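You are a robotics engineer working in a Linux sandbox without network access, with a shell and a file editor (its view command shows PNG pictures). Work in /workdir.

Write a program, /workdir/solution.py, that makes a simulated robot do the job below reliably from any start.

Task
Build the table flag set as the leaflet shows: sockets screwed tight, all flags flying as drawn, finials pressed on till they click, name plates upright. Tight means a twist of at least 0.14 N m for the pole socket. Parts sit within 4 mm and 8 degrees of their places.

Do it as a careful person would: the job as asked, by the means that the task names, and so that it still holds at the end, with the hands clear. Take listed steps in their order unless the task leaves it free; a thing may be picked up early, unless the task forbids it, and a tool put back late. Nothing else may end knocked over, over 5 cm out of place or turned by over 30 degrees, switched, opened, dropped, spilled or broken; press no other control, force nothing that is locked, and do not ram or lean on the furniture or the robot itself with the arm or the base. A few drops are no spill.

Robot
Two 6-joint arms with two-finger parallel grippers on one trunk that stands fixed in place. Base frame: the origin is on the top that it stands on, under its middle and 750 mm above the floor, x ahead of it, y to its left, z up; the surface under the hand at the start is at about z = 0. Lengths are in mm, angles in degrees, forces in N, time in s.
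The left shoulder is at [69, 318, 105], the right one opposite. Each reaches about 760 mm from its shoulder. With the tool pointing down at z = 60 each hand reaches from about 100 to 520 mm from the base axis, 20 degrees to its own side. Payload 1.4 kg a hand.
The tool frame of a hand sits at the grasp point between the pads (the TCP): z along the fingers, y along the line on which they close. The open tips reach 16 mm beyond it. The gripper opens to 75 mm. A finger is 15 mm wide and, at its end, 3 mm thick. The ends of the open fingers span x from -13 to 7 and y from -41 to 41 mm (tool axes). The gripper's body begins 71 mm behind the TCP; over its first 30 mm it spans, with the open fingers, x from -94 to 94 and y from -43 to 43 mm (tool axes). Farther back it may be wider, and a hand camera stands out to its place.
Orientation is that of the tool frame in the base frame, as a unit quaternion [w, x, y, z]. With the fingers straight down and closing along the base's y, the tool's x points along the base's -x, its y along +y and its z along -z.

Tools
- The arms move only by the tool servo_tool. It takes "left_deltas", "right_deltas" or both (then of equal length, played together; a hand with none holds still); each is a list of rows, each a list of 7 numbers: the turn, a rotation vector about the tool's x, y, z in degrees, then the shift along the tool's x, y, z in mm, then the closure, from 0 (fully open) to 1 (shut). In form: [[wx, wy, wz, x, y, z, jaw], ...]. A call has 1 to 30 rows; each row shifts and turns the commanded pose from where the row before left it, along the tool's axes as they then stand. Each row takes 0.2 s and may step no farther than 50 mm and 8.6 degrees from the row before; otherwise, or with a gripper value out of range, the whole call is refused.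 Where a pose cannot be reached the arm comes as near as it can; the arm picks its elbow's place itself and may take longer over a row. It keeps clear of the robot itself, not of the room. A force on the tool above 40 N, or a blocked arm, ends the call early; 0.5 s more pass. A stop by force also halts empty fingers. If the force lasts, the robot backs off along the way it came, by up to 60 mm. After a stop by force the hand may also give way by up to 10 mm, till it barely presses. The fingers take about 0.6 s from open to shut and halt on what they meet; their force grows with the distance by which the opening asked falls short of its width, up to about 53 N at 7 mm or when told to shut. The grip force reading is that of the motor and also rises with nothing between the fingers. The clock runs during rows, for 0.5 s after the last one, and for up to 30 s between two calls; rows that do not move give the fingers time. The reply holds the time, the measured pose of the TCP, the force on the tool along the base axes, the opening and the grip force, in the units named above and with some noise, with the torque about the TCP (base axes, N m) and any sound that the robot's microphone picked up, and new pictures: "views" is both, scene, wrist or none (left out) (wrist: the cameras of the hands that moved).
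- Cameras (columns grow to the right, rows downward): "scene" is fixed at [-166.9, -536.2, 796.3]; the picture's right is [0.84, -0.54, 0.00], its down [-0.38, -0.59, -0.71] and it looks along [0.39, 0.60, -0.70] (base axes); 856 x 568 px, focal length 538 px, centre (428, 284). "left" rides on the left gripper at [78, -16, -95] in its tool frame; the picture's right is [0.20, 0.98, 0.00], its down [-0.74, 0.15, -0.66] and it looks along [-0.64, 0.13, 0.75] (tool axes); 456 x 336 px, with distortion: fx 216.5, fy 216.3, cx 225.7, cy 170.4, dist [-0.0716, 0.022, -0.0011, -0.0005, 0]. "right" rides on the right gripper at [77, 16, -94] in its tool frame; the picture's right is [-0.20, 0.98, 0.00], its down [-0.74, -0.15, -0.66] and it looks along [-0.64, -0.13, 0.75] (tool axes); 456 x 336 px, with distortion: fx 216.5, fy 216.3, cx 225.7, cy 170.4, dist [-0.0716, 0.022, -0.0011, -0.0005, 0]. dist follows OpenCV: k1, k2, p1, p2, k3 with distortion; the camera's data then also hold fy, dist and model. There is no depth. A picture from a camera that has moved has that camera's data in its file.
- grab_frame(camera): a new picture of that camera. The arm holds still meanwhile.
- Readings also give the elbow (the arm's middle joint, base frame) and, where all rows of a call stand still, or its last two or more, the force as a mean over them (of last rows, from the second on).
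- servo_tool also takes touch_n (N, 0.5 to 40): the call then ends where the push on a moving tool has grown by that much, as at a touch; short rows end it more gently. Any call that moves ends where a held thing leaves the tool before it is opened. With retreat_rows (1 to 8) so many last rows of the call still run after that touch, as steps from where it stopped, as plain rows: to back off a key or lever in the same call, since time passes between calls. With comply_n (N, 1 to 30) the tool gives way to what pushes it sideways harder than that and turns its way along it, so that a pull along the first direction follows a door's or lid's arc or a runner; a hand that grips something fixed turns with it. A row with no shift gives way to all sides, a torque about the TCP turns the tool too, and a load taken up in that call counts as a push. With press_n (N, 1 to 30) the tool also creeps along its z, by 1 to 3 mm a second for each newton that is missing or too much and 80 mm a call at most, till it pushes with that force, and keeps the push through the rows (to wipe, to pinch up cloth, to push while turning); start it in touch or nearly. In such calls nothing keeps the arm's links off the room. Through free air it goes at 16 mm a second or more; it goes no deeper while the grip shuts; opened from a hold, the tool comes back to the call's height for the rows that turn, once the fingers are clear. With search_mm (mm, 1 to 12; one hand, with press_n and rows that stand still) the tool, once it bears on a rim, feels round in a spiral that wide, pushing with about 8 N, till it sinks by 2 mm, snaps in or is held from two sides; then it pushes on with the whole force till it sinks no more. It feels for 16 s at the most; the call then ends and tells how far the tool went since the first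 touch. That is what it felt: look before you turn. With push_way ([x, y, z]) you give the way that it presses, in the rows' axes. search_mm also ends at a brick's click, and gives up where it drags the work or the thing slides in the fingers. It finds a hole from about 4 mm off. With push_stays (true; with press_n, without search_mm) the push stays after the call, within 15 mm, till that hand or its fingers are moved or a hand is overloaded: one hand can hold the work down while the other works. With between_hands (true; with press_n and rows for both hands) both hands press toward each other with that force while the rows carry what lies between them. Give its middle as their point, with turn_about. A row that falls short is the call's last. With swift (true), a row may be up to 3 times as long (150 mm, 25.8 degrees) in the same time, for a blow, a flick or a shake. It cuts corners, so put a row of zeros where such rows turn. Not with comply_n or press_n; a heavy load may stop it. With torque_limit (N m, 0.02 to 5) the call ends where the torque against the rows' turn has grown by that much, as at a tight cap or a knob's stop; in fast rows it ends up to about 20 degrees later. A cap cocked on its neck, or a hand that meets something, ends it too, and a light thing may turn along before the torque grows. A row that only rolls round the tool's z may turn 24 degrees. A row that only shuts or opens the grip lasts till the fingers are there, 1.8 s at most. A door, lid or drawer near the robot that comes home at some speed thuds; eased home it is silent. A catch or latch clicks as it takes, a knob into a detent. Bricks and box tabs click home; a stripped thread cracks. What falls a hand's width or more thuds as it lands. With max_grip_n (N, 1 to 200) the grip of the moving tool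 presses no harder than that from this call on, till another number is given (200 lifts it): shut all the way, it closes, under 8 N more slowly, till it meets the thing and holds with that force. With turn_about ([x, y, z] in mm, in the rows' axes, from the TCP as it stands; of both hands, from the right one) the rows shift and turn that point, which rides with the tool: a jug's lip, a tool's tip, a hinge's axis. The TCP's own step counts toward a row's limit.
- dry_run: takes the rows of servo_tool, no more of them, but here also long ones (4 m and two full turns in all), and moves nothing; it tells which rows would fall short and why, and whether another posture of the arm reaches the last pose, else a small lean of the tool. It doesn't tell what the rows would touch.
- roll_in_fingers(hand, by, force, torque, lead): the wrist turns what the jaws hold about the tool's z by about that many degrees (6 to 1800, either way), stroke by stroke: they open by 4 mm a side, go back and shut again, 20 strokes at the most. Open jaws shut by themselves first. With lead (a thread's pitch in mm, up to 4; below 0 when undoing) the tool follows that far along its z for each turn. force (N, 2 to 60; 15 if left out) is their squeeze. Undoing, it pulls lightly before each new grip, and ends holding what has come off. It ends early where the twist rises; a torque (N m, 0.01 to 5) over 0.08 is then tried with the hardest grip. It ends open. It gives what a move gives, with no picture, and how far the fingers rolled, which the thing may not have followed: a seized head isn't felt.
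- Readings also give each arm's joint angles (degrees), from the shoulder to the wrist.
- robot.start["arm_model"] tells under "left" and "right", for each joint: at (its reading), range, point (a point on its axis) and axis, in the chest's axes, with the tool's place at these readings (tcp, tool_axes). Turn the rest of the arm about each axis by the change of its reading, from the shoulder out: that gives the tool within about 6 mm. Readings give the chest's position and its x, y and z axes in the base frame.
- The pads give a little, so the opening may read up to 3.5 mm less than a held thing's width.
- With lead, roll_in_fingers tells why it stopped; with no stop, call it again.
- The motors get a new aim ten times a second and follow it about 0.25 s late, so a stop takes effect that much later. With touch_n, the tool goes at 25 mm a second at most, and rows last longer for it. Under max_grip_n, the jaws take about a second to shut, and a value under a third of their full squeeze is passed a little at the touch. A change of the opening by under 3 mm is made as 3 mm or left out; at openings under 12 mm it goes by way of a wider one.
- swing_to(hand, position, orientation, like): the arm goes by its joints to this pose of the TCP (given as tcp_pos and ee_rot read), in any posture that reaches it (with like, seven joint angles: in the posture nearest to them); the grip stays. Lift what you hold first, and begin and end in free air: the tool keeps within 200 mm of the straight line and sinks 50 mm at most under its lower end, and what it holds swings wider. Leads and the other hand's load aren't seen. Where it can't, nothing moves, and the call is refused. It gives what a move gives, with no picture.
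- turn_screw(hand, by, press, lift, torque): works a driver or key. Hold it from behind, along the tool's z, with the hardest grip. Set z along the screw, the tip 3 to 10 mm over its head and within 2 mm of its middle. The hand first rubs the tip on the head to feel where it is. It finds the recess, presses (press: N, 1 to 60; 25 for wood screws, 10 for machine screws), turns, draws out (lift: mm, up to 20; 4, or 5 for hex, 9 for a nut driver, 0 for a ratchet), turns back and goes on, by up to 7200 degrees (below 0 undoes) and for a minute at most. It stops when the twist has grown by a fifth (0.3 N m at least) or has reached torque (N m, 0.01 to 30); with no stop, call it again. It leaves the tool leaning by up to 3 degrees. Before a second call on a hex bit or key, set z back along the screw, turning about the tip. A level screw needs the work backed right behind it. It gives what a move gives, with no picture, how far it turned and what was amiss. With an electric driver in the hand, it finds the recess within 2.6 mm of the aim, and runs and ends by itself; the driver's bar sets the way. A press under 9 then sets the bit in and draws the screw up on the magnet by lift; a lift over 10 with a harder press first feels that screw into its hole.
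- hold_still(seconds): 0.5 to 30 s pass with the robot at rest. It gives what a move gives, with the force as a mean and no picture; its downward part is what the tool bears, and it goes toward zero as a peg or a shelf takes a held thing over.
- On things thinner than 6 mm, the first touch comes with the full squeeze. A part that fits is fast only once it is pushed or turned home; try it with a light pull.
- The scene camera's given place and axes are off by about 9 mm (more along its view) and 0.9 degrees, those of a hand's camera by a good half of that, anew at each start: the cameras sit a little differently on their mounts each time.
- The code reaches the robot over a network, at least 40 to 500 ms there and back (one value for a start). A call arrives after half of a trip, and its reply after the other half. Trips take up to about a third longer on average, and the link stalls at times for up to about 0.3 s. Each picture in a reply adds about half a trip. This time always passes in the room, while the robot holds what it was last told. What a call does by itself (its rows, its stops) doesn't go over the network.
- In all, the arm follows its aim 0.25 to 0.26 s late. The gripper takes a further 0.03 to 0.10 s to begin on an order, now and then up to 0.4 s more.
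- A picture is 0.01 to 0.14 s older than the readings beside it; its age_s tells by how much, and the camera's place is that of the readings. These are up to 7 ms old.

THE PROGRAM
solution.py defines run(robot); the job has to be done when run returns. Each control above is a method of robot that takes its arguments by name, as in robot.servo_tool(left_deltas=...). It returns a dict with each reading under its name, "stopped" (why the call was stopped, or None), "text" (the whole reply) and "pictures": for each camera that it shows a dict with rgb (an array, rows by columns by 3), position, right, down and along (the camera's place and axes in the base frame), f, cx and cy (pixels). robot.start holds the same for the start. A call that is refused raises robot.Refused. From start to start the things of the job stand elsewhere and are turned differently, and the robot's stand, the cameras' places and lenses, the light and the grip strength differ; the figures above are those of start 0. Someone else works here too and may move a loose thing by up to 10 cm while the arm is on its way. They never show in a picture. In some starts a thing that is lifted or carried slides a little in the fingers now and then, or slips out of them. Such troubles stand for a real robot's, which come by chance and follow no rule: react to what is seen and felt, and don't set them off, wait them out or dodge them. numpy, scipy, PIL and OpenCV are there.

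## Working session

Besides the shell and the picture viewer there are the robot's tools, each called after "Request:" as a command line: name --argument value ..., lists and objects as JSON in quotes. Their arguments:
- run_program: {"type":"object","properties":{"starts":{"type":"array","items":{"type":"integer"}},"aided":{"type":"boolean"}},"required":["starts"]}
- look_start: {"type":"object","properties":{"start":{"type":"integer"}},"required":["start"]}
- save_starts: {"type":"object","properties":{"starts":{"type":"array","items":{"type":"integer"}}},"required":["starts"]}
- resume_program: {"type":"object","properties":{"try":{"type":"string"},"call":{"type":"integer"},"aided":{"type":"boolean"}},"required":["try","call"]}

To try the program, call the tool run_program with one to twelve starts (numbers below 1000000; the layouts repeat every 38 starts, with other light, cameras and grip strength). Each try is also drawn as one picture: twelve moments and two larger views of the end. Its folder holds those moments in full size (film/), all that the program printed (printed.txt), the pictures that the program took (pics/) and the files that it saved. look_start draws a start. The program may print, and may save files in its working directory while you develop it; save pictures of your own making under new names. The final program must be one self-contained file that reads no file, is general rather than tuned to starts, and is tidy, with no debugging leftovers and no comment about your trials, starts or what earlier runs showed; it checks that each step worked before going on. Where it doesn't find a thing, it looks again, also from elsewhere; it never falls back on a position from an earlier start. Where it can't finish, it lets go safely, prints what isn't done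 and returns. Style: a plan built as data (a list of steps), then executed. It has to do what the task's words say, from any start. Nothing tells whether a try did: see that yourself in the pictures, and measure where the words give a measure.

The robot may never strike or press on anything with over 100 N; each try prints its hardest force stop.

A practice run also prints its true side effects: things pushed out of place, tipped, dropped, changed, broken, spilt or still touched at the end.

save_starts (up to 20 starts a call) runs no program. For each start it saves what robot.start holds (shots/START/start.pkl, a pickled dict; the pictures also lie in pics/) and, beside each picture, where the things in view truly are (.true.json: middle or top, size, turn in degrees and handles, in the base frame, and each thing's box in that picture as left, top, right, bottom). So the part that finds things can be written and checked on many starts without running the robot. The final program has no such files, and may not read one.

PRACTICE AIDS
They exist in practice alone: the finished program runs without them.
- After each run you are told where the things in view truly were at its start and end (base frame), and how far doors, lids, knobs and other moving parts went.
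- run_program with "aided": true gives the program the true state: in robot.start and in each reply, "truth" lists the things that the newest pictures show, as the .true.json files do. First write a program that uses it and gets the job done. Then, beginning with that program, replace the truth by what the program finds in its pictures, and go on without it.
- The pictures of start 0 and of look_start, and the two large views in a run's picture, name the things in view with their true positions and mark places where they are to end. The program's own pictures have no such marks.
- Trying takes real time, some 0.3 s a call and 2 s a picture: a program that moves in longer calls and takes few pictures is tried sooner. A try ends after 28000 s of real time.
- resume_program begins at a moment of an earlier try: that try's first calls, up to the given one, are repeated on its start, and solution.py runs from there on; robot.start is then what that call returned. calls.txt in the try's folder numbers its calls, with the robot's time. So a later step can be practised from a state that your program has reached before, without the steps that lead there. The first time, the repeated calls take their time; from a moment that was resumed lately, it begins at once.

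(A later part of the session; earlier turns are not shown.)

```bash
cd /workdir && cat src/m_fitting.py; cat src/h_parts.py
```

```text
# ---------------------------------------------------------------- bringing a part into its seat

HOVER = 3.0


def seat(cell, place, height):
    return cell.base.pose @ shift(*place, height)


def sight_base(cell, views, point):
    """Sets the base, with all that is on it, to where the views show it near a point."""
    seen = sight_stand(cell, cell.base, views, point)
    if seen.support < 0.45:
        cell.lost.add(cell.base)
        raise Trouble("the base has moved")
    if seen.support > 0:
        move_along(cell, cell.base, seen.pose)


def by_base(cell, view, point):
    """The view, moved so that it shows the base where that is taken to be."""
    seen = sight_stand(cell, cell.base, [view], point)
    return view.moved(cell.base.pose @ inverse(seen.pose), 0.4) if seen.support > 0.45 else view


def check_seat(cell, kind, k, view=None):
    """Makes sure from two sides that a part is in its seat. One that is found elsewhere counts as loose again."""
    part = cell.mounted[kind, k]
    in_base = inverse(cell.base.pose) @ part.pose

    def misplaced(seen):
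        rises = carry(seen, kind.corners)[:, Z] - carry(cell.base.pose @ in_base, kind.corners)[:, Z]
        print("    in seat?", kind.name, rises.max(), (inverse(cell.base.pose @ in_base) @ seen)[:3, 3])
        return np.abs(rises).max() > 4.5 or length((inverse(cell.base.pose @ in_base) @ seen)[:2, 3]) > 5

    if view:
        sight_base(cell, [view], part.pose[:3, 3])
        point = part.pose[:3, 3] + 35 * UP
        views = [view, by_base(cell, cell.look_at(point, 180, skip=[part], square_to=point - view.camera[:3, 3], elevation=40), part.pose[:3, 3])]
        seen = fit_thing(kind, part.pose, views, cell.others(part), (1.5, 1.5, 2, 3, 3, 3), (5, 3, 2))
        print(f"    seat support {seen.support:.2f}")
        if seen.support > 0.65 and not misplaced(seen.pose):
            return
    views, found = locate(cell, part), part.pose
    if length(found[:3, 3] - (cell.base.pose @ in_base)[:3, 3]) < 30:
        sight_base(cell, views, found[:3, 3])
    part.pose = found if misplaced(found) else cell.base.pose @ in_base
    if misplaced(found):
        del cell.mounted[kind, k]
        raise Trouble(f"the {kind.name} is not in its seat")


def sight_top(top, views, part):
    """Sets the top of a pole to where the views show it under a held part; tells whether they fix its place."""
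    start = best_shift(top.kind.drawn, top.pose, [view.without([part]) for view in views], 12)
    fit = fit_outline(top.kind.drawn, start, views, (2, 2, 2, 1, 1, 0.1), part.pieces(), (3, 2, 2))
    print(f"    top seen {fit.support:.2f} n {fit.count}", fit.pose[:3, 3] - top.pose[:3, 3], fit.spread[:3], "from foot", fit.pose[:3, 3] - part.pose[:3, 3])
    if fit.support > 0.5:
        top.pose, top.support = pose(top.pose[:3, :3], fit.pose[:3, 3]), fit.support
    return fit.support > 0.5 and fit.spread[:2].max() < 0.7


def likeliest_spot(misses, capture, sight_line):
    """Where a hole most likely is, from its supposed place, after the part has met its rim at these spots.

    The flatter the camera's line of sight, the less it tells about the distance."""
    steps = np.arange(-8, 8.1, 0.25)
    spots, along = np.dstack(np.meshgrid(steps, steps)), unit(sight_line[:2])
    stretch = np.clip(1.3 * length(sight_line[:2]) / abs(sight_line[Z]), 1, 2.5)
    belief = (1 + (length(spots - (spots @ along)[..., None] * along * (1 - 1 / stretch)) / 2) ** 2) ** -2.5
    for miss in misses:
        belief *= 1 - 0.92 * np.exp(-length((spots - miss) / capture) ** 4)
    return spots.reshape(-1, 2)[cv2.GaussianBlur(belief, (0, 0), sigmaX=2 * capture[0], sigmaY=2 * capture[1]).argmax()]


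class Insertion:
    """Feels the held part into a hole or onto a pin of the target, whose rim lies that high above the move's goal.

    capture is how far off the part may be along the target's x and y, and probe how far below the rim it is sent."""

    def __init__(self, cell, move, target, rim, capture, probe):
        self.cell, self.arm, self.part, self.target, self.capture, self.probe = cell, move.arm, move.arm.held, target, np.array(capture), probe
        self.at_rim, self.aside = inverse(target.pose) @ move.goal @ shift(z=rim), np.zeros(2)

    def tool(self, height):
        return self.target.pose @ shift(*self.aside, height) @ self.at_rim @ self.arm.grasp

    def place(self, T=None):
        """Where the part, or another pose, is from the part's place on the rim."""
        return (inverse(self.target.pose) @ (self.part.pose if T is None else T))[:3, 3] - self.at_rim[:3, 3]

    def line_up(self, height, tries):
        return self.arm.line_up(self.tool(height), -UP, 0.45 * self.capture.min(), tries, inverse(self.arm.grasp)[:3, 3])

    def sight_base(self, views):
        sight_base(self.cell, views, (self.target.pose @ self.at_rim)[:3, 3])

    def arrive(self):
        self.cell.go(self.arm, self.arm.postures(self.tool(HOVER + 14)))
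        if self.target is self.cell.base:
            self.sight_base([check_grip(self.arm)])

    def take_sight(self, helped):
        """Looks where the target lies under the part, and gives the line of sight.

        If help is asked for, or the hand's own camera looks too flatly, the other hand looks on from the side."""
        cell, arm, target, on_base = self.cell, self.arm, self.target, self.target is self.cell.base
        self.line_up(HOVER + 4 * (not on_base), 1)
        views = [check_grip(arm)]
        sight_line = self.place(views[0].camera)
        for _ in range(2):
            views += side_views(cell, arm, views) if helped or not on_base or unit(sight_line)[Z] < 0.5 else []
            if len(views) > 1:
                fit_grasp(arm, views)
                arm.taken = arm.grasp
            if on_base:
                self.sight_base(views)
            if on_base or sight_top(target, views, self.part):
                break
        if not on_base and not target.support > 0.5:
            cell.lost.add(min(cell.all(POLE), key=lambda pole: pole.distance(target.pose[None, :3, 3])))
            raise Trouble("the top of the pole is not to be seen")
        return UP if len(views) > 1 else sight_line

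    def peck(self):
        """Lowers the part, shaking it a little if it stands on the rim, and tells whether it went in."""
        arm, probe, above = self.arm, self.probe, self.place()
        arm.glide(shift(z=-above[Z] - probe) @ arm.tool, 3)
        first = self.place()
        if self.place()[Z] > -0.55 * probe:
            arm.servo(arm.aim + SHAKE)
        if -0.15 * probe > self.place()[Z] > -0.55 * probe:
            push(arm, 4)
        print("    peck", self.aside, "above", above, "reached", first, self.place(), arm.force)
        return self.place()[Z] < -0.55 * probe and length(self.place()[:2] / (self.capture + 6)) < 1

    def run(self):
        arm = self.arm
        self.part.failed += (self.tool(0),)
        self.arrive()
        felt = -np.inf  # how high the part has stood on the rim
        for series in range(4):
            self.aside, misses = np.zeros(2), []
            arm.renew_aim(120)
            sight_line = self.take_sight(series > 0)
            if self.target is not self.cell.base:
                self.target.pose = shift(z=np.clip(felt - 0.5 - (self.target.pose @ self.at_rim)[Z, 3], 0, 4)) @ self.target.pose
            for _ in range(2 + series if self.target is self.cell.base else 1 + series // 2):
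                self.aside = likeliest_spot(misses, self.capture, sight_line)
                if self.line_up(HOVER, 4) > 3:
                    arm.stale = np.inf
                else:
                    misses.append(self.place()[:2])
                    if self.peck():
                        return
                    felt = self.part.pose[Z, 3]
                arm.glide(shift(z=HOVER + 9 - self.place()[Z]) @ arm.tool, 5)
                if arm.stale == np.inf:
                    break
        raise Trouble(f"the {self.part.kind.name} doesn't find its seat")


def push(arm, force, at=None, **options):
    """Bears straight down with a force, where the tool is or at another pose, shaking the joints so that all of it comes through."""
    posture = arm.joints if at is None else arm.postures(at)
    aim = (arm.read if at is None else arm.build.read_joints(posture, 0)) + arm.push_offset(posture, force)
    aims = np.concatenate([np.linspace(arm.aim, aim, int(np.abs(aim - arm.aim).max() / 2) + 4)[1:], aim + 0.6 * SHAKE])
    if force and arm.first_short(aims) is not None or arm.drive(aims, **options):
        arm.shunned.append(posture)
        raise Trouble(f"the {arm.name} arm can't bear down in that posture")


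def lower(arm, rest, rim, drop, **options):
    """Slides the held part from a rim that high straight down to the height of a pose, or so near it that it may drop the rest."""
    top, height = arm.tool, rest[2, 3]
    for _ in range(8):
        left = arm.held.pose[2, 3] - height
        goal = shift(z=arm.tool[2, 3] - top[2, 3] - min(left + 2, 22)) @ top
        arm.glide(goal, 4, **options)
        if arm.tool[2, 3] - goal[2, 3] > 5 and arm.held.pose[2, 3] - height < rim - 14:
            arm.servo(arm.aim + SHAKE)
        print("    lower", arm.held.pose[2, 3] - height, offset(arm.tool, top), arm.force, arm.reply[arm.name + "_grasp_force"], arm.width)
        if length(offset(arm.tool, top)[:2]) > 3.9:
            raise Trouble(f"the {arm.held.kind.name} goes down beside its seat")
        if left < 20 or arm.tool[2, 3] - goal[2, 3] > 8:
            break
    if arm.held.pose[2, 3] - height > drop:
        raise Trouble(f"the {arm.held.kind.name} sticks on its way down")


# ---------------------------------------------------------------- the set's parts
# A part's frame sits at the middle of its foot, z up. The base's x runs to the right as the leaflet shows it.

BASE_TOP, STUD_TOP, SLOT_TOP, BOARD_TOP, HOLDER_TOP = 22.0, 33.0, 30.0, 8.0, 34.0
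STUDS = ((-135, 18), (-30, 18), (75, 18))
SLOTS = ((-95, -30), (110, -30))
HOLDERS = ((-60, 70), (0, 70), (60, 70))
RACKS = ((0, -90), (0, -55))
PLINTH = Solid([(x * (164.7 - short), y * (44.4 - narrow), z) for x in (1, -1) for y in (1, -1) for z, short, narrow in
                ((0, 0.6, 0.6), (0.6, 0, 0.6), (0.6, 0.6, 0), (19.2, 0, 1.8), (19.2, 1.8, 0), (21, 1.8, 1.8))], "mahogany")
BASE = Kind("base", [PLINTH] + [lathe([(21, 2.6), (33.5, 2.6)], "steel", at) for at in STUDS]
            + [box((x - 48.6, x + 48.6), (y - 6.7, y + 6.7), *layer) for x, y in SLOTS for layer in (((21, 29.6),), ((29.65, 29.7), "brass"))],
            ("mahogany", "brass"), rims=[box((x - 46.1, x + 46.1), (y - 3.5, y + 3.5), (29.75, 29.8), "rim") for x, y in SLOTS])
SLAB = box((-99.4, 99.4), (-109.6, 109.6), (0, BOARD_TOP), "wood")
BOARD = Kind("board", [SLAB], ("wood",))
POLE_BOARD = Kind("pole board", [SLAB] + [lathe([(BOARD_TOP, 10), (HOLDER_TOP, 10)], None, at) for at in HOLDERS], ("wood",))
FLAG_BOARD = Kind("flag board", [SLAB] + [lathe([(BOARD_TOP, 4), (33, 4)], None, (x, 83)) for x in (-60, 0, 60)]
                  + [box((x - 50, x + 50), (y - 7, y + 7), (BOARD_TOP, 18)) for x, y in RACKS], ("wood",))
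SOCKET = Kind("socket", [lathe([(0, 13.5), (14, 13.5)], "brass"), lathe([(14, 8.65), (38, 8.65)], "brass")],
              ("brass",), ((0, 0), (0, 101), (0, 180)), [rim(38.05, 8.6), rim(38.15, 4.2), rim(-0.05, 13.4), rim(-0.15, 3), rim(14.05, 13.4)])
FINIAL = Kind("finial", [lathe([(0, 7.15), (9, 7.2), (12, 7.75), (15, 7.6), (18, 6.2), (27.5, 0.3)], "brass")],
              ("brass",), ((0, 0), (0, 86), (0, 106)), [rim(-0.05, 7.1), rim(-0.15, 4.3)])
POLE = Kind("pole", [lathe([(0, 3.85), (157, 3.85), (158, 3.1)], "steel"), lathe([(78.6, 6.4), (82.8, 6.4)], "steel")], (), ((0, 0), (0, 90)))
END_FOR_END = shift(z=POLE.size[Z] + 1) @ turn(X, 180)
POLE_END = lathe([(-13, 3.85), (-1, 3.85), (0, 3.1)], "steel")
BARE_TOP = Kind("pole top", [POLE_END, lathe([(-50, 3.85), (-13, 3.85)], "steel"), lathe([(-158, 3.85), (-50, 3.85)])], rims=[rim(0.05, 3.2)])
CLAD_TOP = Kind("pole top", [POLE_END, lathe([(-38, 7.3), (-15, 7.3)], "sleeve"), lathe([(-75, 7.3), (-38, 7.3)])], rims=[rim(0.05, 3.2)])


def flag(name, bands, emblem=None):
    """A flag from its bands as (bottom, top, colour) and its emblem as (x, z, half width, half height, colour)."""
    solids = [lathe([(0, 7.3), (60, 7.3)], "pale")] + [box((7, 90.8), (-0.6, 0.6), band[:2], band[2]) for band in bands]
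    if emblem:
        x, z, wide, high, colour = emblem
        solids.append(Solid([(x + wide * np.cos(a), y, z + high * np.sin(a)) for a in np.radians(range(0, 360, 30)) for y in (-0.7, 0.7)], colour))
    return Kind(name, solids, tuple(dict.fromkeys(solid.colour for solid in solids[1:] + solids[:1])), ((0, 0), (90, 0), (-90, 0)), [rim(-0.05, 7.2)])


FLAGS = (flag("Chinese flag", [(2, 58, "red")], (21, 44.5, 5, 5, "brass")),
         flag("office flag", [(10.5, 58, "blue"), (6.5, 10.5, "brass"), (2, 6.5, "blue")], (48.5, 36, 17, 14, "pale")),
         flag("German flag", [(20.7, 39.3, "red"), (2, 20.7, "brass"), (39.3, 58, "black")]))
PLATES = (Kind("China plate", [box((-44.7, 44.7), (-1.9, 1.9), (0, 34.2), "brass")], ("brass",), ((0, 0), (90, 0))),
          Kind("Germany plate", [box((-44.7, 44.7), (-1.9, 1.9), (0, 34.2), "steel")], (), ((0, 0), (90, 0))))
PARTS = (SOCKET, POLE, FINIAL, *FLAGS, *PLATES)

HEAP = Solid([(15 + long * np.cos(a), wide * np.sin(a), z) for z, long, wide in ((45, 135, 100), (95, 120, 90), (150, 60, 50))
              for a in np.radians(range(0, 360, 30))])
TRAY = Kind("laundry tray", [box((-145.5, 145.5), (-109.5, 109.5), (0, 61), "grey"), HEAP])
LEADS = Kind("tray of leads", [box((-107, 107), (-258, 258), (0, 10.5), "black")], ("black",))
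LEAFLET = Kind("leaflet", [box((-230, 230), (0, 325), (-25, 3))])
```

```bash
cd /workdir && python -c "
from tt import *
track('044_start96','germany name',860,1021); track('044_start96','flag set base',860,1021); print([c for c in vcalls('044_start96') if 870<c<980])"; python lc.py 044_start96 878 900 | cut -c1-190
```

```text
860 (187, -41, 50, -29, 1); 867 (188, -41, 17, -29, 0); 879 (190, -37, 50, -30, 2); 881 (240, 137, 71, -31, 9); 884 (241, 137, 59, -31, 10); 898 (238, 135, 44, -31, 6); 901 (237, 133, 44, -31, 10); 934 (239, 136, 81, -31, 3); 936 (240, 135, 70, -29, 7); 939 (242, 135, 55, -29, 6); 961 (238, 135, 44, -31, 6); 
860 (318, 52, 17, 149, 0); 
[873, 879, 881, 884, 898, 901, 904, 934, 936, 939, 961, 964, 967, 970, 973, 975, 977]
878 servo l 6 [190 -25  57] [ 69  15 102  51 100  37] w 3.1 F [ 0  3 -5] 
879 servo l 1 views=wrist [191 -25  57] [ 68  15 102  51 100  37] w 3.1 F [ 0  0 -3] 
879 dry_r l 29 every row is in reach
880 servo l 29 [237 144  73] [ 38 -21 134  42  87   8] w 3.1 F [-3  2  0] 
881 servo l 1 views=wrist [237 144  73] [ 38 -21 134  42  87   8] w 3.1 F [0 0 1] 
882 swing l 0 [237 144  73] [ 38 -21 134  42  87   8] w 3.1 F [ 0  0 -1] 
883 servo l 9 [237 144  61] [ 38 -22 138  38  88   8] w 3.1 F [2 1 3] 
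884 servo l 1 views=wrist [237 144  61] [ 38 -22 138  38  88   8] w 3.1 F [1 0 2] 
885 servo l 9 [236 143  61] [ 39 -20 136  39  88   9] w 3.1 F [0 0 4] 
886 servo l 5 [234 144  52] [ 39 -19 138  37  88   9] w 3.1 F [0 1 2] 
887 servo l 9 [231 146  57] [ 39 -22 139  38  88   9] w 3.1 F [ 4 -2  3] 
887 dry_r l 8 every row is in reach
888 servo l 8 max_grip_n=20 [232 146  55] [ 39 -22 139  37  88   9] w 3.5 F [-2  2  3] 
888 dry_r l 9 every row is in reach
889 servo l 9 max_grip_n=20 [233 145  51] [ 38 -18 137  38  88   9] w 3.5 F [0 0 2] 
889 dry_r l 9 every row is in reach
890 servo l 9 max_grip_n=20 [234 144  48] [ 38 -15 135  40  87   8] w 3.5 F [-1  0  2] 
890 dry_r l 9 every row is in reach
891 servo l 9 max_grip_n=20 [235 144  47] [ 38 -13 133  42  87   9] w 3.5 F [-2  2  3] 
891 dry_r l 9 every row is in reach
892 servo l 9 max_grip_n=20 [235 144  47] [ 38 -12 133  42  86   7] w 3.5 F [-2  1  4] 
892 dry_r l 8 every row is in reach
893 servo l 8 max_grip_n=20 [236 144  47] [ 38 -12 133  42  87   8] w 3.5 F [ 3 -1  7] 
894 servo l 8 [236 144  48] [ 38 -12 133  42  87   8] w 3.5 F [0 0 0] 
895 servo l 9 [235 143  47] [ 40 -12 133  42  89   9] w 3.5 F [ 0  2 -1] 
896 servo l 2 [235 142  47] [ 40 -12 133  42  89   9] w 18.5 F [-1  1  1] 
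897 servo l 7 [226 154  85] [ 38 -17 128  52  87   8] w 18.5 F [-1  0 -2] 
898 servo l 1 views=wrist [226 153  85] [ 38 -17 128  52  87   8] w 18.5 F [ 0  0 -3] 
898 dry_r l 15 every row is in reach
899 servo l 15 [257 162  60] [ 13  30 101  84  49 -37] w 18.5 F [ 0 -1  4] 
900 servo l 2 [257 162  60] [ 13  30 101  84  49 -37] w 74.8 F [-1  0  2] 
```

```bash
cd /workdir && rm -f v/a.png && python t85.py 044_start96:881,884,898,901,904,961,964,967,973 && python - <<'E'
import cv2
a=cv2.imread('/workdir/v/a.png'); print(a.shape)
E
```

```text
(1236, 1680, 3)
```

View /workdir/v/a.png

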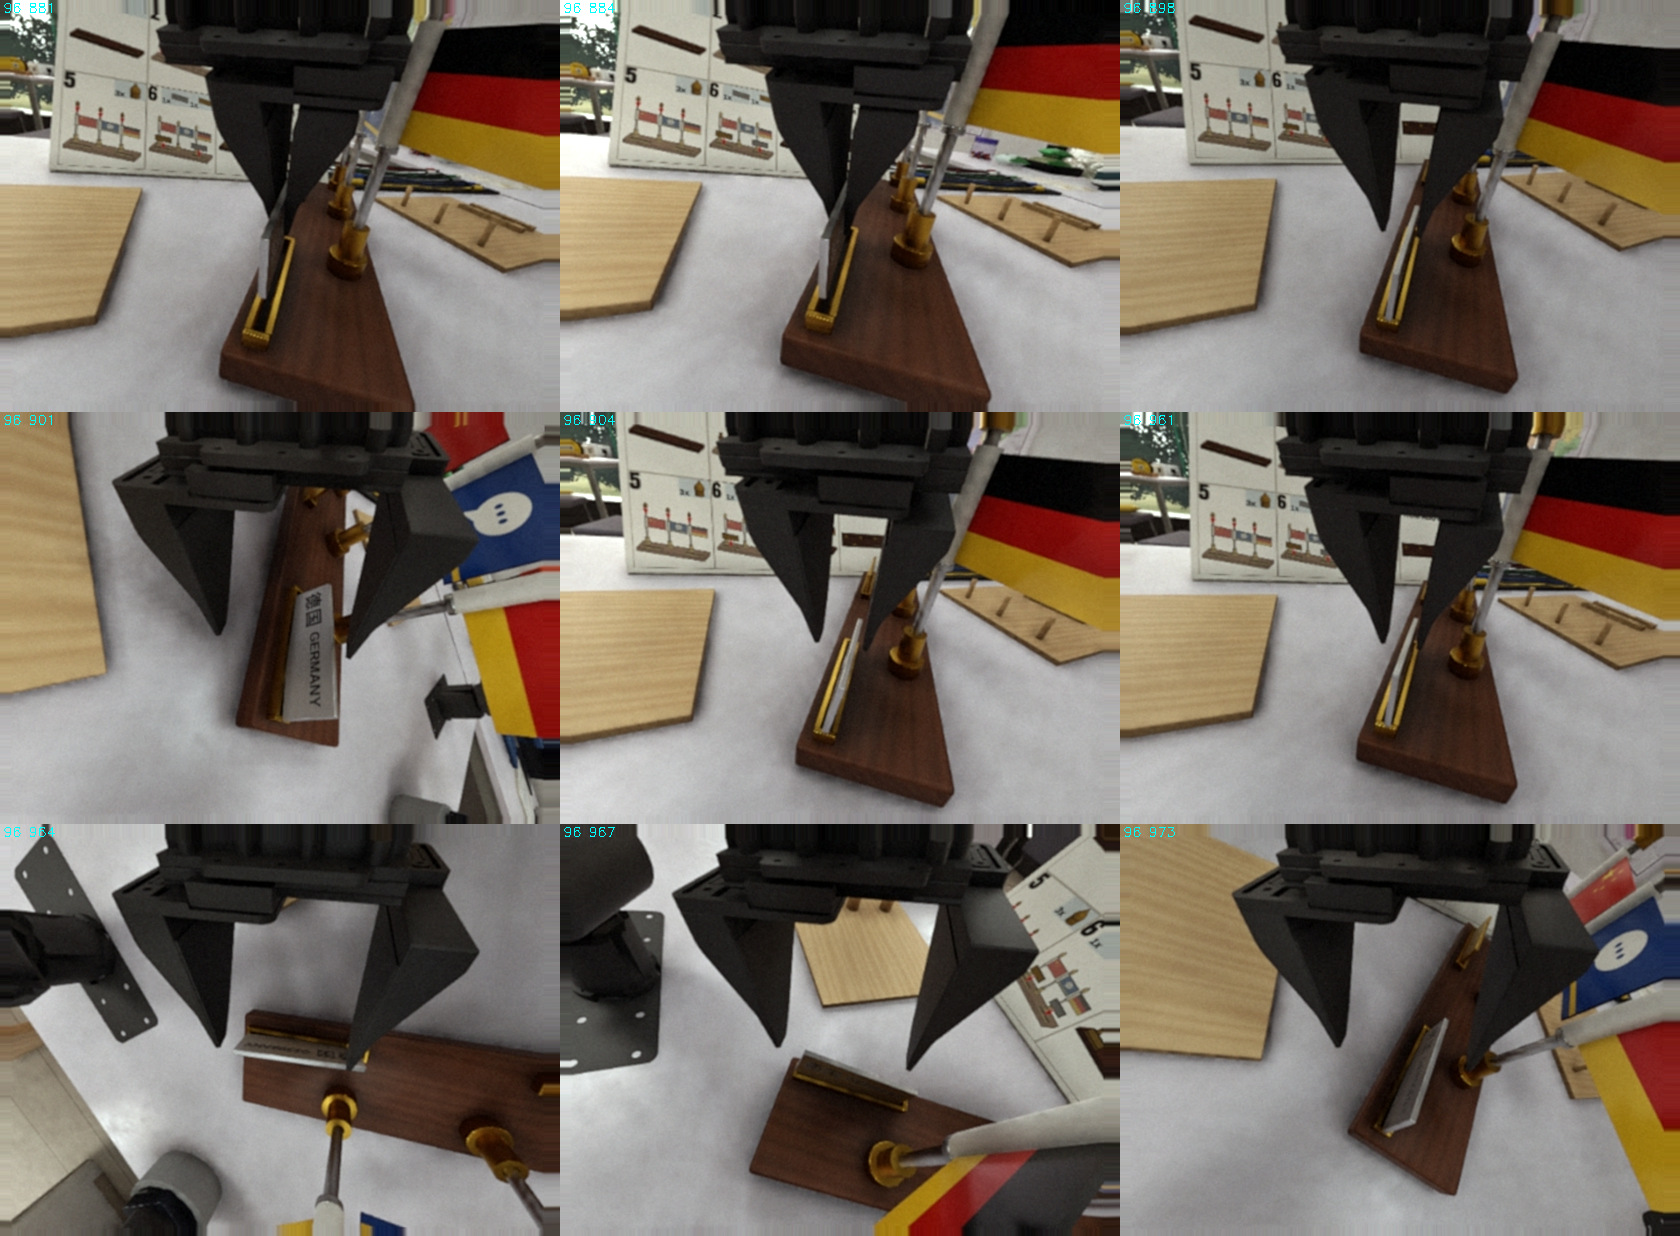

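```bash
cd /workdir && cat src/i_cell.py
```

```text
# ---------------------------------------------------------------- the work cell

# Joint angles of the left arm; the right arm takes them mirrored.
PARKED = (30, -25, 85, 70, 0, 0)
SURVEY = ((42, -41, 109, 82, 9, 39), (63, -22, 107, 71, -5, 91), (2, -12, 104, 81, -37, 80), (-57, -21, 107, 74, -23, 103),
          (-35, 22, 62, 62, 15, 35), (-35, -25, 105, 75, 0, -15), (-66, 34, 34, 76, -41, -102), (-50, 1, 121, -13, -29, -101),
          (-62, -3, 92, 60, -6, -100), (-56, -33, 105, 79, -2, -93), (0, -35, 105, 80, 0, 0), (5, 5, 80, 66, -8, -30),
          (9, -11, 102, 80, 34, -104), (70, -16, 111, 72, 46, -97))
MAST = obstacle("mast", [Solid([(x + dx, y, z) for x, z in ((0, 0), (0, 80), (-330, 620)) for dx in (-45, 45) for y in (-45, 45)])])
FEET = [obstacle("arm foot", [box((-40, 40), (-102, 102), (0, 20))], shift(60, 300 * side)) for side in SIDES.values()]
UNSEEN = obstacle("room not yet seen", [box((215, 600), (130, 900), (0, 185)), box((140, 600), (-900, 900), (0, 120)),
                                     Solid([(x, y, z) for y in (-500, 600) for x, z in ((455, 0), (540, 330), (800, 0), (800, 330))])])


def mirrored(posture, side):
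    return np.array(posture, float) * (side, 1, 1, 1, side, side)


class Cell:
    """Both arms and what is known to stand around them."""

    def __init__(self, robot):
        self.robot = robot
        self.arms = [Arm(robot, name) for name in SIDES]
        self.things = [MAST, *FEET, UNSEEN]
        self.busy, self.views, self.bare = None, [], None
        self.zones = []  # room that the arms keep out of for the time being
        self.mounted = {}  # the parts that are on the base, by their kind and place
        self.lost, self.troubles = set(), 0  # the things that seem to have moved; the troubles of the step at hand
        self.rng = np.random.default_rng(1)

    def other(self, arm):
        return self.arms[1 - self.arms.index(arm)]

    def space(self, arm, hand=None, skip=(), beside=None):
        """The arm's room once the other arm is parked, unless that one is busy where it is, or is taken to be in the posture beside."""
        other = self.other(arm)
        things = [thing for thing in self.things + self.zones if thing not in (*skip, *arm.load(), *other.load())]
        if beside is None:
            beside = other.joints if other is self.busy else mirrored(PARKED, other.side)
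        return Space(arm, things, other, beside, arm.hand(max(arm.width, arm.opening)) if hand is None else hand, skip)

    def free_arms(self):
        return [arm for arm in self.arms if arm.held is None]

    def holder(self, thing):
        return next((arm for arm in self.arms if arm.held is thing), None)

    def all(self, *kinds):
        return [thing for thing in self.things if thing.kind in kinds]

    @property
    def base(self):
        return self.all(BASE)[0]

    def loose(self, *kinds):
        """The parts of these kinds that are not yet on the base."""
        return [thing for thing in self.all(*kinds) if thing not in self.mounted.values()]

    def others(self, *but):
        return [thing for thing in self.things if thing not in but and thing is not UNSEEN]

    def park(self, arm):
        posture = mirrored(PARKED, arm.side)
        if np.abs(arm.joints - posture).max() > 7:
            self.take_route(arm, self.space(arm, beside=self.other(arm).joints), posture)

    def go(self, arm, posture, opening=None):
        """Takes an arm to a posture through free air. The fingers go to the opening on the way; where room is short, they travel narrow."""
        if self.other(arm) is not self.busy:
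            self.park(self.other(arm))
        if opening is None or abs(opening - arm.width) < 3:
            return self.take_route(arm, self.space(arm), posture, opening)
        both = self.space(arm, np.concatenate([arm.hand(max(opening, arm.width)), arm.hand(min(opening, arm.width))[:2 * len(FINGER_BALLS)]]))
        if both.clearance([arm.joints, posture]).min() > 10:
            return self.take_route(arm, both, posture, opening)
        if opening < arm.width:
            arm.set_opening(opening)
        self.take_route(arm, self.space(arm), posture)
        if opening != arm.opening:
            arm.set_opening(opening)

    def take_route(self, arm, space, posture, opening=None):
        """Moves an arm by a free way. One that has lost its aim gets into the open first; where it won't follow, the way is planned anew."""
        for count in range(7):
            start = arm.joints
            if space.clearance(start)[0] > 8:
                arm.renew_aim(200)
            stops = space.route(arm.joints, posture)
            if stops:
                if arm.stale == np.inf:
                    line = np.linspace(arm.joints, stops[0], 30)
                    stops = [line[np.r_[space.clearance(line[:-1]) > 11, True].argmax()]]
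                arm.opening = arm.opening if opening is None else opening
                if arm.travel(stops) and np.allclose(stops[-1], posture):
                    return
            elif count or space.clearance(start)[0] > TRAVEL_MARGIN:
                break
            if not stops or count and arm.stale == np.inf and np.abs(arm.joints - start).max() < 4:
                self.slip_away(arm, space)
        raise Trouble(f"the {arm.name} arm finds no free way")

    def slip_away(self, arm, space):
        """Takes an arm a little way out of a tight corner, in any direction in which the robot will follow."""
        start = arm.joints
        ends = start + 8 * self.rng.normal(size=(300, 6))
        gaps = np.array([space.clearance(start + share * (ends - start)) for share in (0.15, 0.3, 0.5, 0.75, 1)])
        tools = arm.frames(ends)[:, 6]
        room = gaps[-1] + sum(gap_between(moved_balls(tools, balls), space.other) for balls in (GUARDED_HULL, FINGER_HULL)).clip(None, 200) / 4
        free = (gaps.min(0) > min(space.clearance(start)[0] - 1, 8)) & (arm.leeway(ends) > 2)
        for posture in cheap_first(ends, np.where(free, -room, np.inf), 12)[0]:
            if arm.first_short(arm.aims_for(np.linspace(start, posture, 7)[1:])[0]) is None and arm.travel([posture]):
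                return

    def rise(self, arm):
        """Takes an arm straight up out of whatever stands round it, before anything has been seen."""
        start = arm.tool
        outward = np.cross(unit((start[:3, 3] - arm.build.root[:3, 3]) * (1, 1, 0)), UP)
        tools = np.array([nudge(start, np.r_[(z - start[2, 3]) * UP, outward * np.interp(z, (start[2, 3], 145, 250), (0, 3, 36))])
                          for z in np.linspace(start[2, 3], 250, 9)[1:]])
        path = arm.solve(tools)
        arm.opening = OPENING
        arm.follow(path[np.isfinite(path).all(1)])
        arm.renew_aim()

    def calibrate(self):
        """Looks round with both hands, finds how the arms truly stand, and gives the points of the room that were matched."""
        for arm in self.arms:
            self.rise(arm)
        views = []
        for arm in self.arms:
            own = []
            for posture in SURVEY:
                self.go(arm, mirrored(posture, arm.side))
                own.append(arm.look())
            arm.build = Build(arm.side, find_mount(arm.side, own))
            for view in own:
                arm.place_view(view)
            views += own
        builds, points, miss = fit_builds([arm.build for arm in self.arms], views)
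        print(f"arms calibrated on {len(points)} points, {miss:.2f} pixels off")
        for arm, build in zip(self.arms, builds):
            arm.build = build
            arm.gains = table_gains([arm.place_view(view) for view in views if view.side == arm.side])
        self.views = views
        self.change_frame(np.eye(4))
        return points

    def change_frame(self, change, things=()):
        for arm in self.arms:
            arm.build.root = change @ arm.build.root
            for view in self.views:
                if view.side == arm.side:
                    arm.place_view(view)
        for thing in things:
            thing.pose = change @ thing.pose

    def sight_lines(self, eyes, point, skip=()):
        """Which of the eyes have a free line of sight to the point."""
        free, pieces = np.ones(len(eyes), bool), [piece for thing in self.others(*skip) for piece in thing.pieces()]
        if self.busy:
            pieces += gripper_pieces(self.busy.tool, self.busy.width)
            balls = np.concatenate([self.busy.body(self.busy.joints), moved_balls(self.busy.tool, gripper_balls(self.busy.side, 0)[2 * len(FINGER_BALLS):])])
            for share in np.linspace(0.2, 1, 9):
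                free &= (length((point + share * (eyes - point))[:, None] - balls[:, :3]) > balls[:, 3] + 12).all(1)
        for solid, T in pieces:
            start = carry(inverse(T), [point])[0]
            if solid.distance(start) > 1:
                free &= solid.entry(start, carry(inverse(T), eyes) - start) > 1
        return free

    def look_at(self, point, distance, skip=(), apart_from=(), square_to=None, elevation=55, rate=None):
        """A picture of a point from about that distance, from another side than some views, or square to a direction.

        rate(arm, postures) gives further costs."""
        choices = []
        for arm in [arm for arm in self.arms if arm is not self.busy]:
            count = 6000 if rate else 1500
            swing = np.degrees(np.arctan2(*(point - arm.build.root[:3, 3])[1::-1]))
            pitch, tip, roll, out, across, farther = self.rng.uniform((75, -65, -110, -75, -25, 0.85), (205, 65, 110, -35, 25, 1.5), (count, 6)).T
            tools = turn(Z, swing) @ turn(Y, pitch) @ turn(X, tip) @ turn(Z, roll)
            eye = arm.build.camera[:3, 3]
            ways = unit(np.column_stack([out, across * 0.6, np.full(count, 45.0)]) + (45, 0, 0) - eye)
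            rays = np.einsum("nij,nj->ni", tools[:, :3, :3], ways)
            eyes = point - rays * distance * farther[:, None]
            tools[:, :3, 3] = eyes - tools[:, :3, :3] @ eye
            postures = arm.solve(tools)
            costs = (np.abs(postures - arm.joints).max(1) / 60 + 3 * np.abs(farther - 1)
                     + np.abs(np.degrees(np.arcsin(-rays[:, 2])) - elevation) / 25)
            for view in apart_from:
                costs += 4 * ramp(rays @ unit(point - view.camera[:3, 3]), 0.6, 1)
            if square_to is not None:
                costs += 6 * (rays @ unit(square_to)) ** 2
            good = np.flatnonzero((arm.leeway(postures) > 3) & self.sight_lines(eyes, point, skip))
            if rate and len(good):
                costs[good] += rate(arm, postures[good])
            good = cheap_first(good, costs[good], 250)[0]
            if len(good):
                good = good[self.space(arm, None if arm.held else arm.hand(OPENING)).clearance(postures[good]) > TRAVEL_MARGIN]
            choices += [(costs[k], arm, postures[k]) for k in good[:2]]
        for _, arm, posture in sorted(choices, key=lambda choice: choice[0]):
            try:
                self.go(arm, posture, None if arm.held else OPENING)
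                return arm.look()
            except Trouble as trouble:
                print(trouble)
        raise Unseen("no camera gets to see the place")


def table_gains(views):
    """The factors that make the table top neutral grey in one camera's pictures."""
    spots = np.column_stack(grid(np.arange(110, 450, 12), np.arange(-600, 600, 12), [0]))
    colours = np.concatenate([sample(view.rgb, pixels[None])[0] for view in views
                              for pixels in [to_pixels(carry(inverse(view.camera), spots))]]).astype(float)
    colours = colours[(colours.min(1) > 70) & (colours[:, 2] > 0.78 * colours[:, 0])]
    return 150 / np.median(colours, 0)
```

```bash
cd /workdir && sed -n '/## stand the Germany plate/,$p' runs/044_start69/out.txt | cut -c1-150 | head -90; python -c "
from tt import *
track('044_start69','germany name',1100,1260); track('044_start69','flag board',1000,1260)"
```

```text
## stand the Germany plate in its slot 0
    Germany plate scores 0.81 0.81 (known 0.53 0.53), 34.2 mm from where it was, lean 90
    Germany plate scores 0.77 0.77 (known 0.58 0.58), 24.4 mm from where it was, lean 94
    flag board seen 0.71 0.56 [-13.26   1.98   0.53] [0.1  0.09 0.19]
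the Germany plate is not where it was
    flag board scores 0.88 0.82 (known 0.56 0.34), 15.5 mm from where it was, lean 1
    flag board scores 0.83 0.78 (known 0.54 0.35), 15.3 mm from where it was, lean 1
    Germany plate scores 0.76 0.76 (known 0.67 0.67), 5.7 mm from where it was, lean 4
    move: right cost 2.3 w 3.8 grasp at [-6.91  0.   29.64] tilt 40 goal [ 292.89 -103.68   22.33] lean 4
TROUBLE at call 1132 []
stand the Germany plate in its slot: the Germany plate has moved (0.36 0.36)
== ck 1132 clock 3124 cpu 231 next 0 stand the Germany plate in its slot
## stand the Germany plate in its slot 1
    Germany plate scores 0.78 0.78 (known 0.48 0.48), 23.9 mm from where it was, lean 87
    Germany plate scores 0.73 0.73 (known 0.52 0.52), 23.1 mm from where it was, lean 91
    flag board seen 0.80 0.83 [-0.03  0.29  0.65] [-0.43 -0.32 -0.04]
    move: right cost 12.6 w 34.2 grasp at [26.85 15.2  17.1 ] tilt 90 goal [0. 0. 0.] lean 0
    confirmed 0.35 0.58 [-0.16  0.57  0.6  -1.69  0.07 -1.39]
    flag board seen 0.91 0.94 [-0.62 -0.03  0.83] [-0.36 -0.42 -0.17]
      line up 0.4 9.074082488430838 [ 0.15  2.    2.   -2.    0.78  0.13] 241
    pick miss [-3.25  2.41 31.74  0.34 -1.23 -0.13]
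TROUBLE at call 1145 []
stand the Germany plate in its slot: the hand doesn't get square to the Germany plate
== ck 1145 clock 3157 cpu 235 next 0 stand the Germany plate in its slot
## stand the Germany plate in its slot 2
    Germany plate scores 0.71 0.71 (known 0.71 0.71), 1.7 mm from where it was, lean 89
    flag board seen 0.87 0.93 [-0.72  0.29  1.06] [-0.32 -0.45 -0.14]
      shove 110.0 12.87811451690151 right 5.557718601321817 18.752253949583476
      shove 130.0 12.0411846973976 right 2.0577186013218167 18.692092855217382
      shove 170.0 14.18410704115012 right 5.557718601321817 18.717354465658822
      shove -170.0 17.01393307090069 right 2.0577186013218167 18.799730247425465
      shove -130.0 14.260233857963215 right 5.557718601321817 19.055491485239024
      shove -110.00000000000001 14.961386318249513 right 5.557718601321817 21.48574419874717
      shove -50.00000000000001 11.833683840579909 right 5.557718601321817 19.488689083109975
      shove -30.00000000000003 11.381500292239235 right 2.0577186013218167 19.50080954668004
      shove -10.0 10.664939063631662 right 2.0577186013218167 19.463427472668535
    shove right [ 335.15 -374.26   15.95] [44.32 -7.81  0.  ] 10.000000000000028
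    confirmed 0.63 0.76 [-0.07  0.56 -0.5   0.15  0.36  0.3 ]
      line up 0.5 1.0934817553930567 [-0.1   0.18 -0.1  -0.19  0.14 -0.22] 63
    pushed [-2.9   1.99 -1.59  0.24  0.93  0.11]
    Germany plate scores 0.84 0.84 (known 0.42 0.42), 44.4 mm from where it was, lean 82
    Germany plate scores 0.81 0.81 (known 0.41 0.41), 43.7 mm from where it was, lean 85
    move: right cost 11.6 w 34.2 grasp at [-26.37 -13.6   17.1 ] tilt 90 goal [0. 0. 0.] lean 0
    confirmed 0.84 0.84 [-0.41 -0.65 -0.49 -0.4  -0.05  1.06]
    flag board seen 0.92 0.95 [0.31 0.46 0.7 ] [-0.28 -0.39 -0.11]
      line up 0.5 1.0212729274327659 [ 0.09 -0.27  0.12 -0.01  0.41  0.03] 175
    pick miss [-1.92  0.15  1.77  0.03  0.66  0.17]
TROUBLE at call 1173 []
stand the Germany plate in its slot: the fingers missed the Germany plate and shut to 42 mm
== ck 1174 clock 3231 cpu 245 next 0 stand the Germany plate in its slot
## stand the Germany plate in its slot 3
    Germany plate scores 0.73 0.73 (known 0.69 0.69), 1.7 mm from where it was, lean 89
    flag board seen 0.91 0.94 [0.17 0.61 0.97] [-0.3  -0.35  0.02]
    move: right cost 18.2 w 34.2 grasp at [-32.85  15.2   17.1 ] tilt 90 goal [0. 0. 0.] lean 0
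    confirmed 0.79 0.79 [-1.05 -0.51  2.47 -2.39  0.98 -0.5 ]
    flag board seen 0.87 0.90 [-0.56  0.85  0.96] [-0.33 -0.42 -0.16]
      line up 0.4 0.7908128867730142 [-0.13  0.07 -0.12 -0.06  0.04 -0.1 ] 45
    pick miss [ 0.37  1.5   4.18  0.03 -0.12 -0.02]
TROUBLE at call 1188 []
stand the Germany plate in its slot: the fingers missed the Germany plate and shut to 3 mm
== ck 1189 clock 3262 cpu 246 next 0 stand the Germany plate in its slot
## stand the Germany plate in its slot 4
    Germany plate scores 0.66 0.66 (known 0.66 0.66), 4.7 mm from where it was, lean 94
    Germany plate scores 0.70 0.70 (known 0.70 0.70), 4.1 mm from where it was, lean 101
    flag board seen 0.88 0.91 [ 0.1  -2.6   0.99] [-0.14 -0.24 -0.24]
      shove 90.0 13.338345141250757 right 18.918432750039777 16.71901567837218
      shove 110.0 13.70854297689154 right 18.918432750039777 16.618070269073783
      shove 130.0 14.494384979526568 right 18.918432750039777 16.55790917470769
      shove 149.99999999999997 13.754604184540227 right 15.418432750039777 16.545788711137625
      shove 170.0 14.856452337301963 right 15.418432750039777 16.58317078514913
      shove -170.0 20.4496787785411 right 15.418432750039777 16.665546566915772
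      shove -150.00000000000003 17.867598997513937 right 15.418432750039777 16.78298032141943
      shove -130.0 18.569354349621726 right 15.418432750039777 16.92130780472933
      shove -110.00000000000001 16.42912030784602 right 15.418432750039777 23.814129715020897
      shove -90.00000000000001 17.0637542595277 right 15.418432750039777 26.544794142265516
      shove -70.00000000000001 16.694092763371376 right 15.418432750039777 23.84787333862829
      shove -50.00000000000001 20.534092070748002 right 15.418432750039777 17.35450540260028
      shove -30.00000000000003 17.40566380031259 right 15.418432750039777 17.366625866170352
      shove -10.0 15.280705330596208 right 15.418432750039777 17.32924379215884
      shove 9.999999999999977 12.261552353937972 right 15.418432750039777 17.2468680103922
      shove 30.00000000000001 12.247800772741163 right 15.418432750039777 17.12943425588854
      shove 49.99999999999998 12.250143809505593 right 18.918432750039777 16.99110677257864
      shove 70.00000000000001 11.893060925985672 right 18.918432750039777 16.848569896445902
    shove right [ 334.77 -376.57   13.81] [15.39 42.29  0.  ] 30.0
    confirmed 0.13 nan [-0.22 -0.4  -0.88 -0.51 -0.19 -0.67]
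      line up 0.7 1.0184235065087435 [-0.02 -0.27  0.03 -0.03  0.12 -0.02] 129
    pushed [-2.22 -5.21  1.87 -1.25  0.24 -0.74]
    Germany plate scores 0.83 0.83 (known 0.51 0.51), 26.6 mm from where it was, lean 93
    Germany plate scores 0.80 0.80 (known 0.50 0.50), 30.6 mm from where it was, lean 90
    flag board seen 0.71 0.62 [ 3.73 13.25  1.18] [-0.23 -0.16  1.43]
1108 (331, -358, 30, -1, 10); 1148 (331, -362, 30, -2, 10); 1161 (334, -360, 30, -1, 6); 1165 (333, -358, 30, -1, 10); 1167 (334, -360, 30, -1, 6); 1176 (334, -362, 30, -2, 10); 1191 (334, -364, 30, -1, 6); 1210 (340, -342, 31, 1, 13); 1229 (339, -348, 30, -1, 10); 
1001 (342, -296, 21, -91, 0); 1087 (335, -298, 42, -92, 3); 1115 (330, -305, 21, -91, 0); 1148 (331, -305, 21, -91, 0); 1176 (331, -304, 21, -91, 0); 1191 (331, -308, 21, -91, 0); 1210 (335, -291, 21, -90, 0); 1237 (335, -290, 21, -90, 0); 
```

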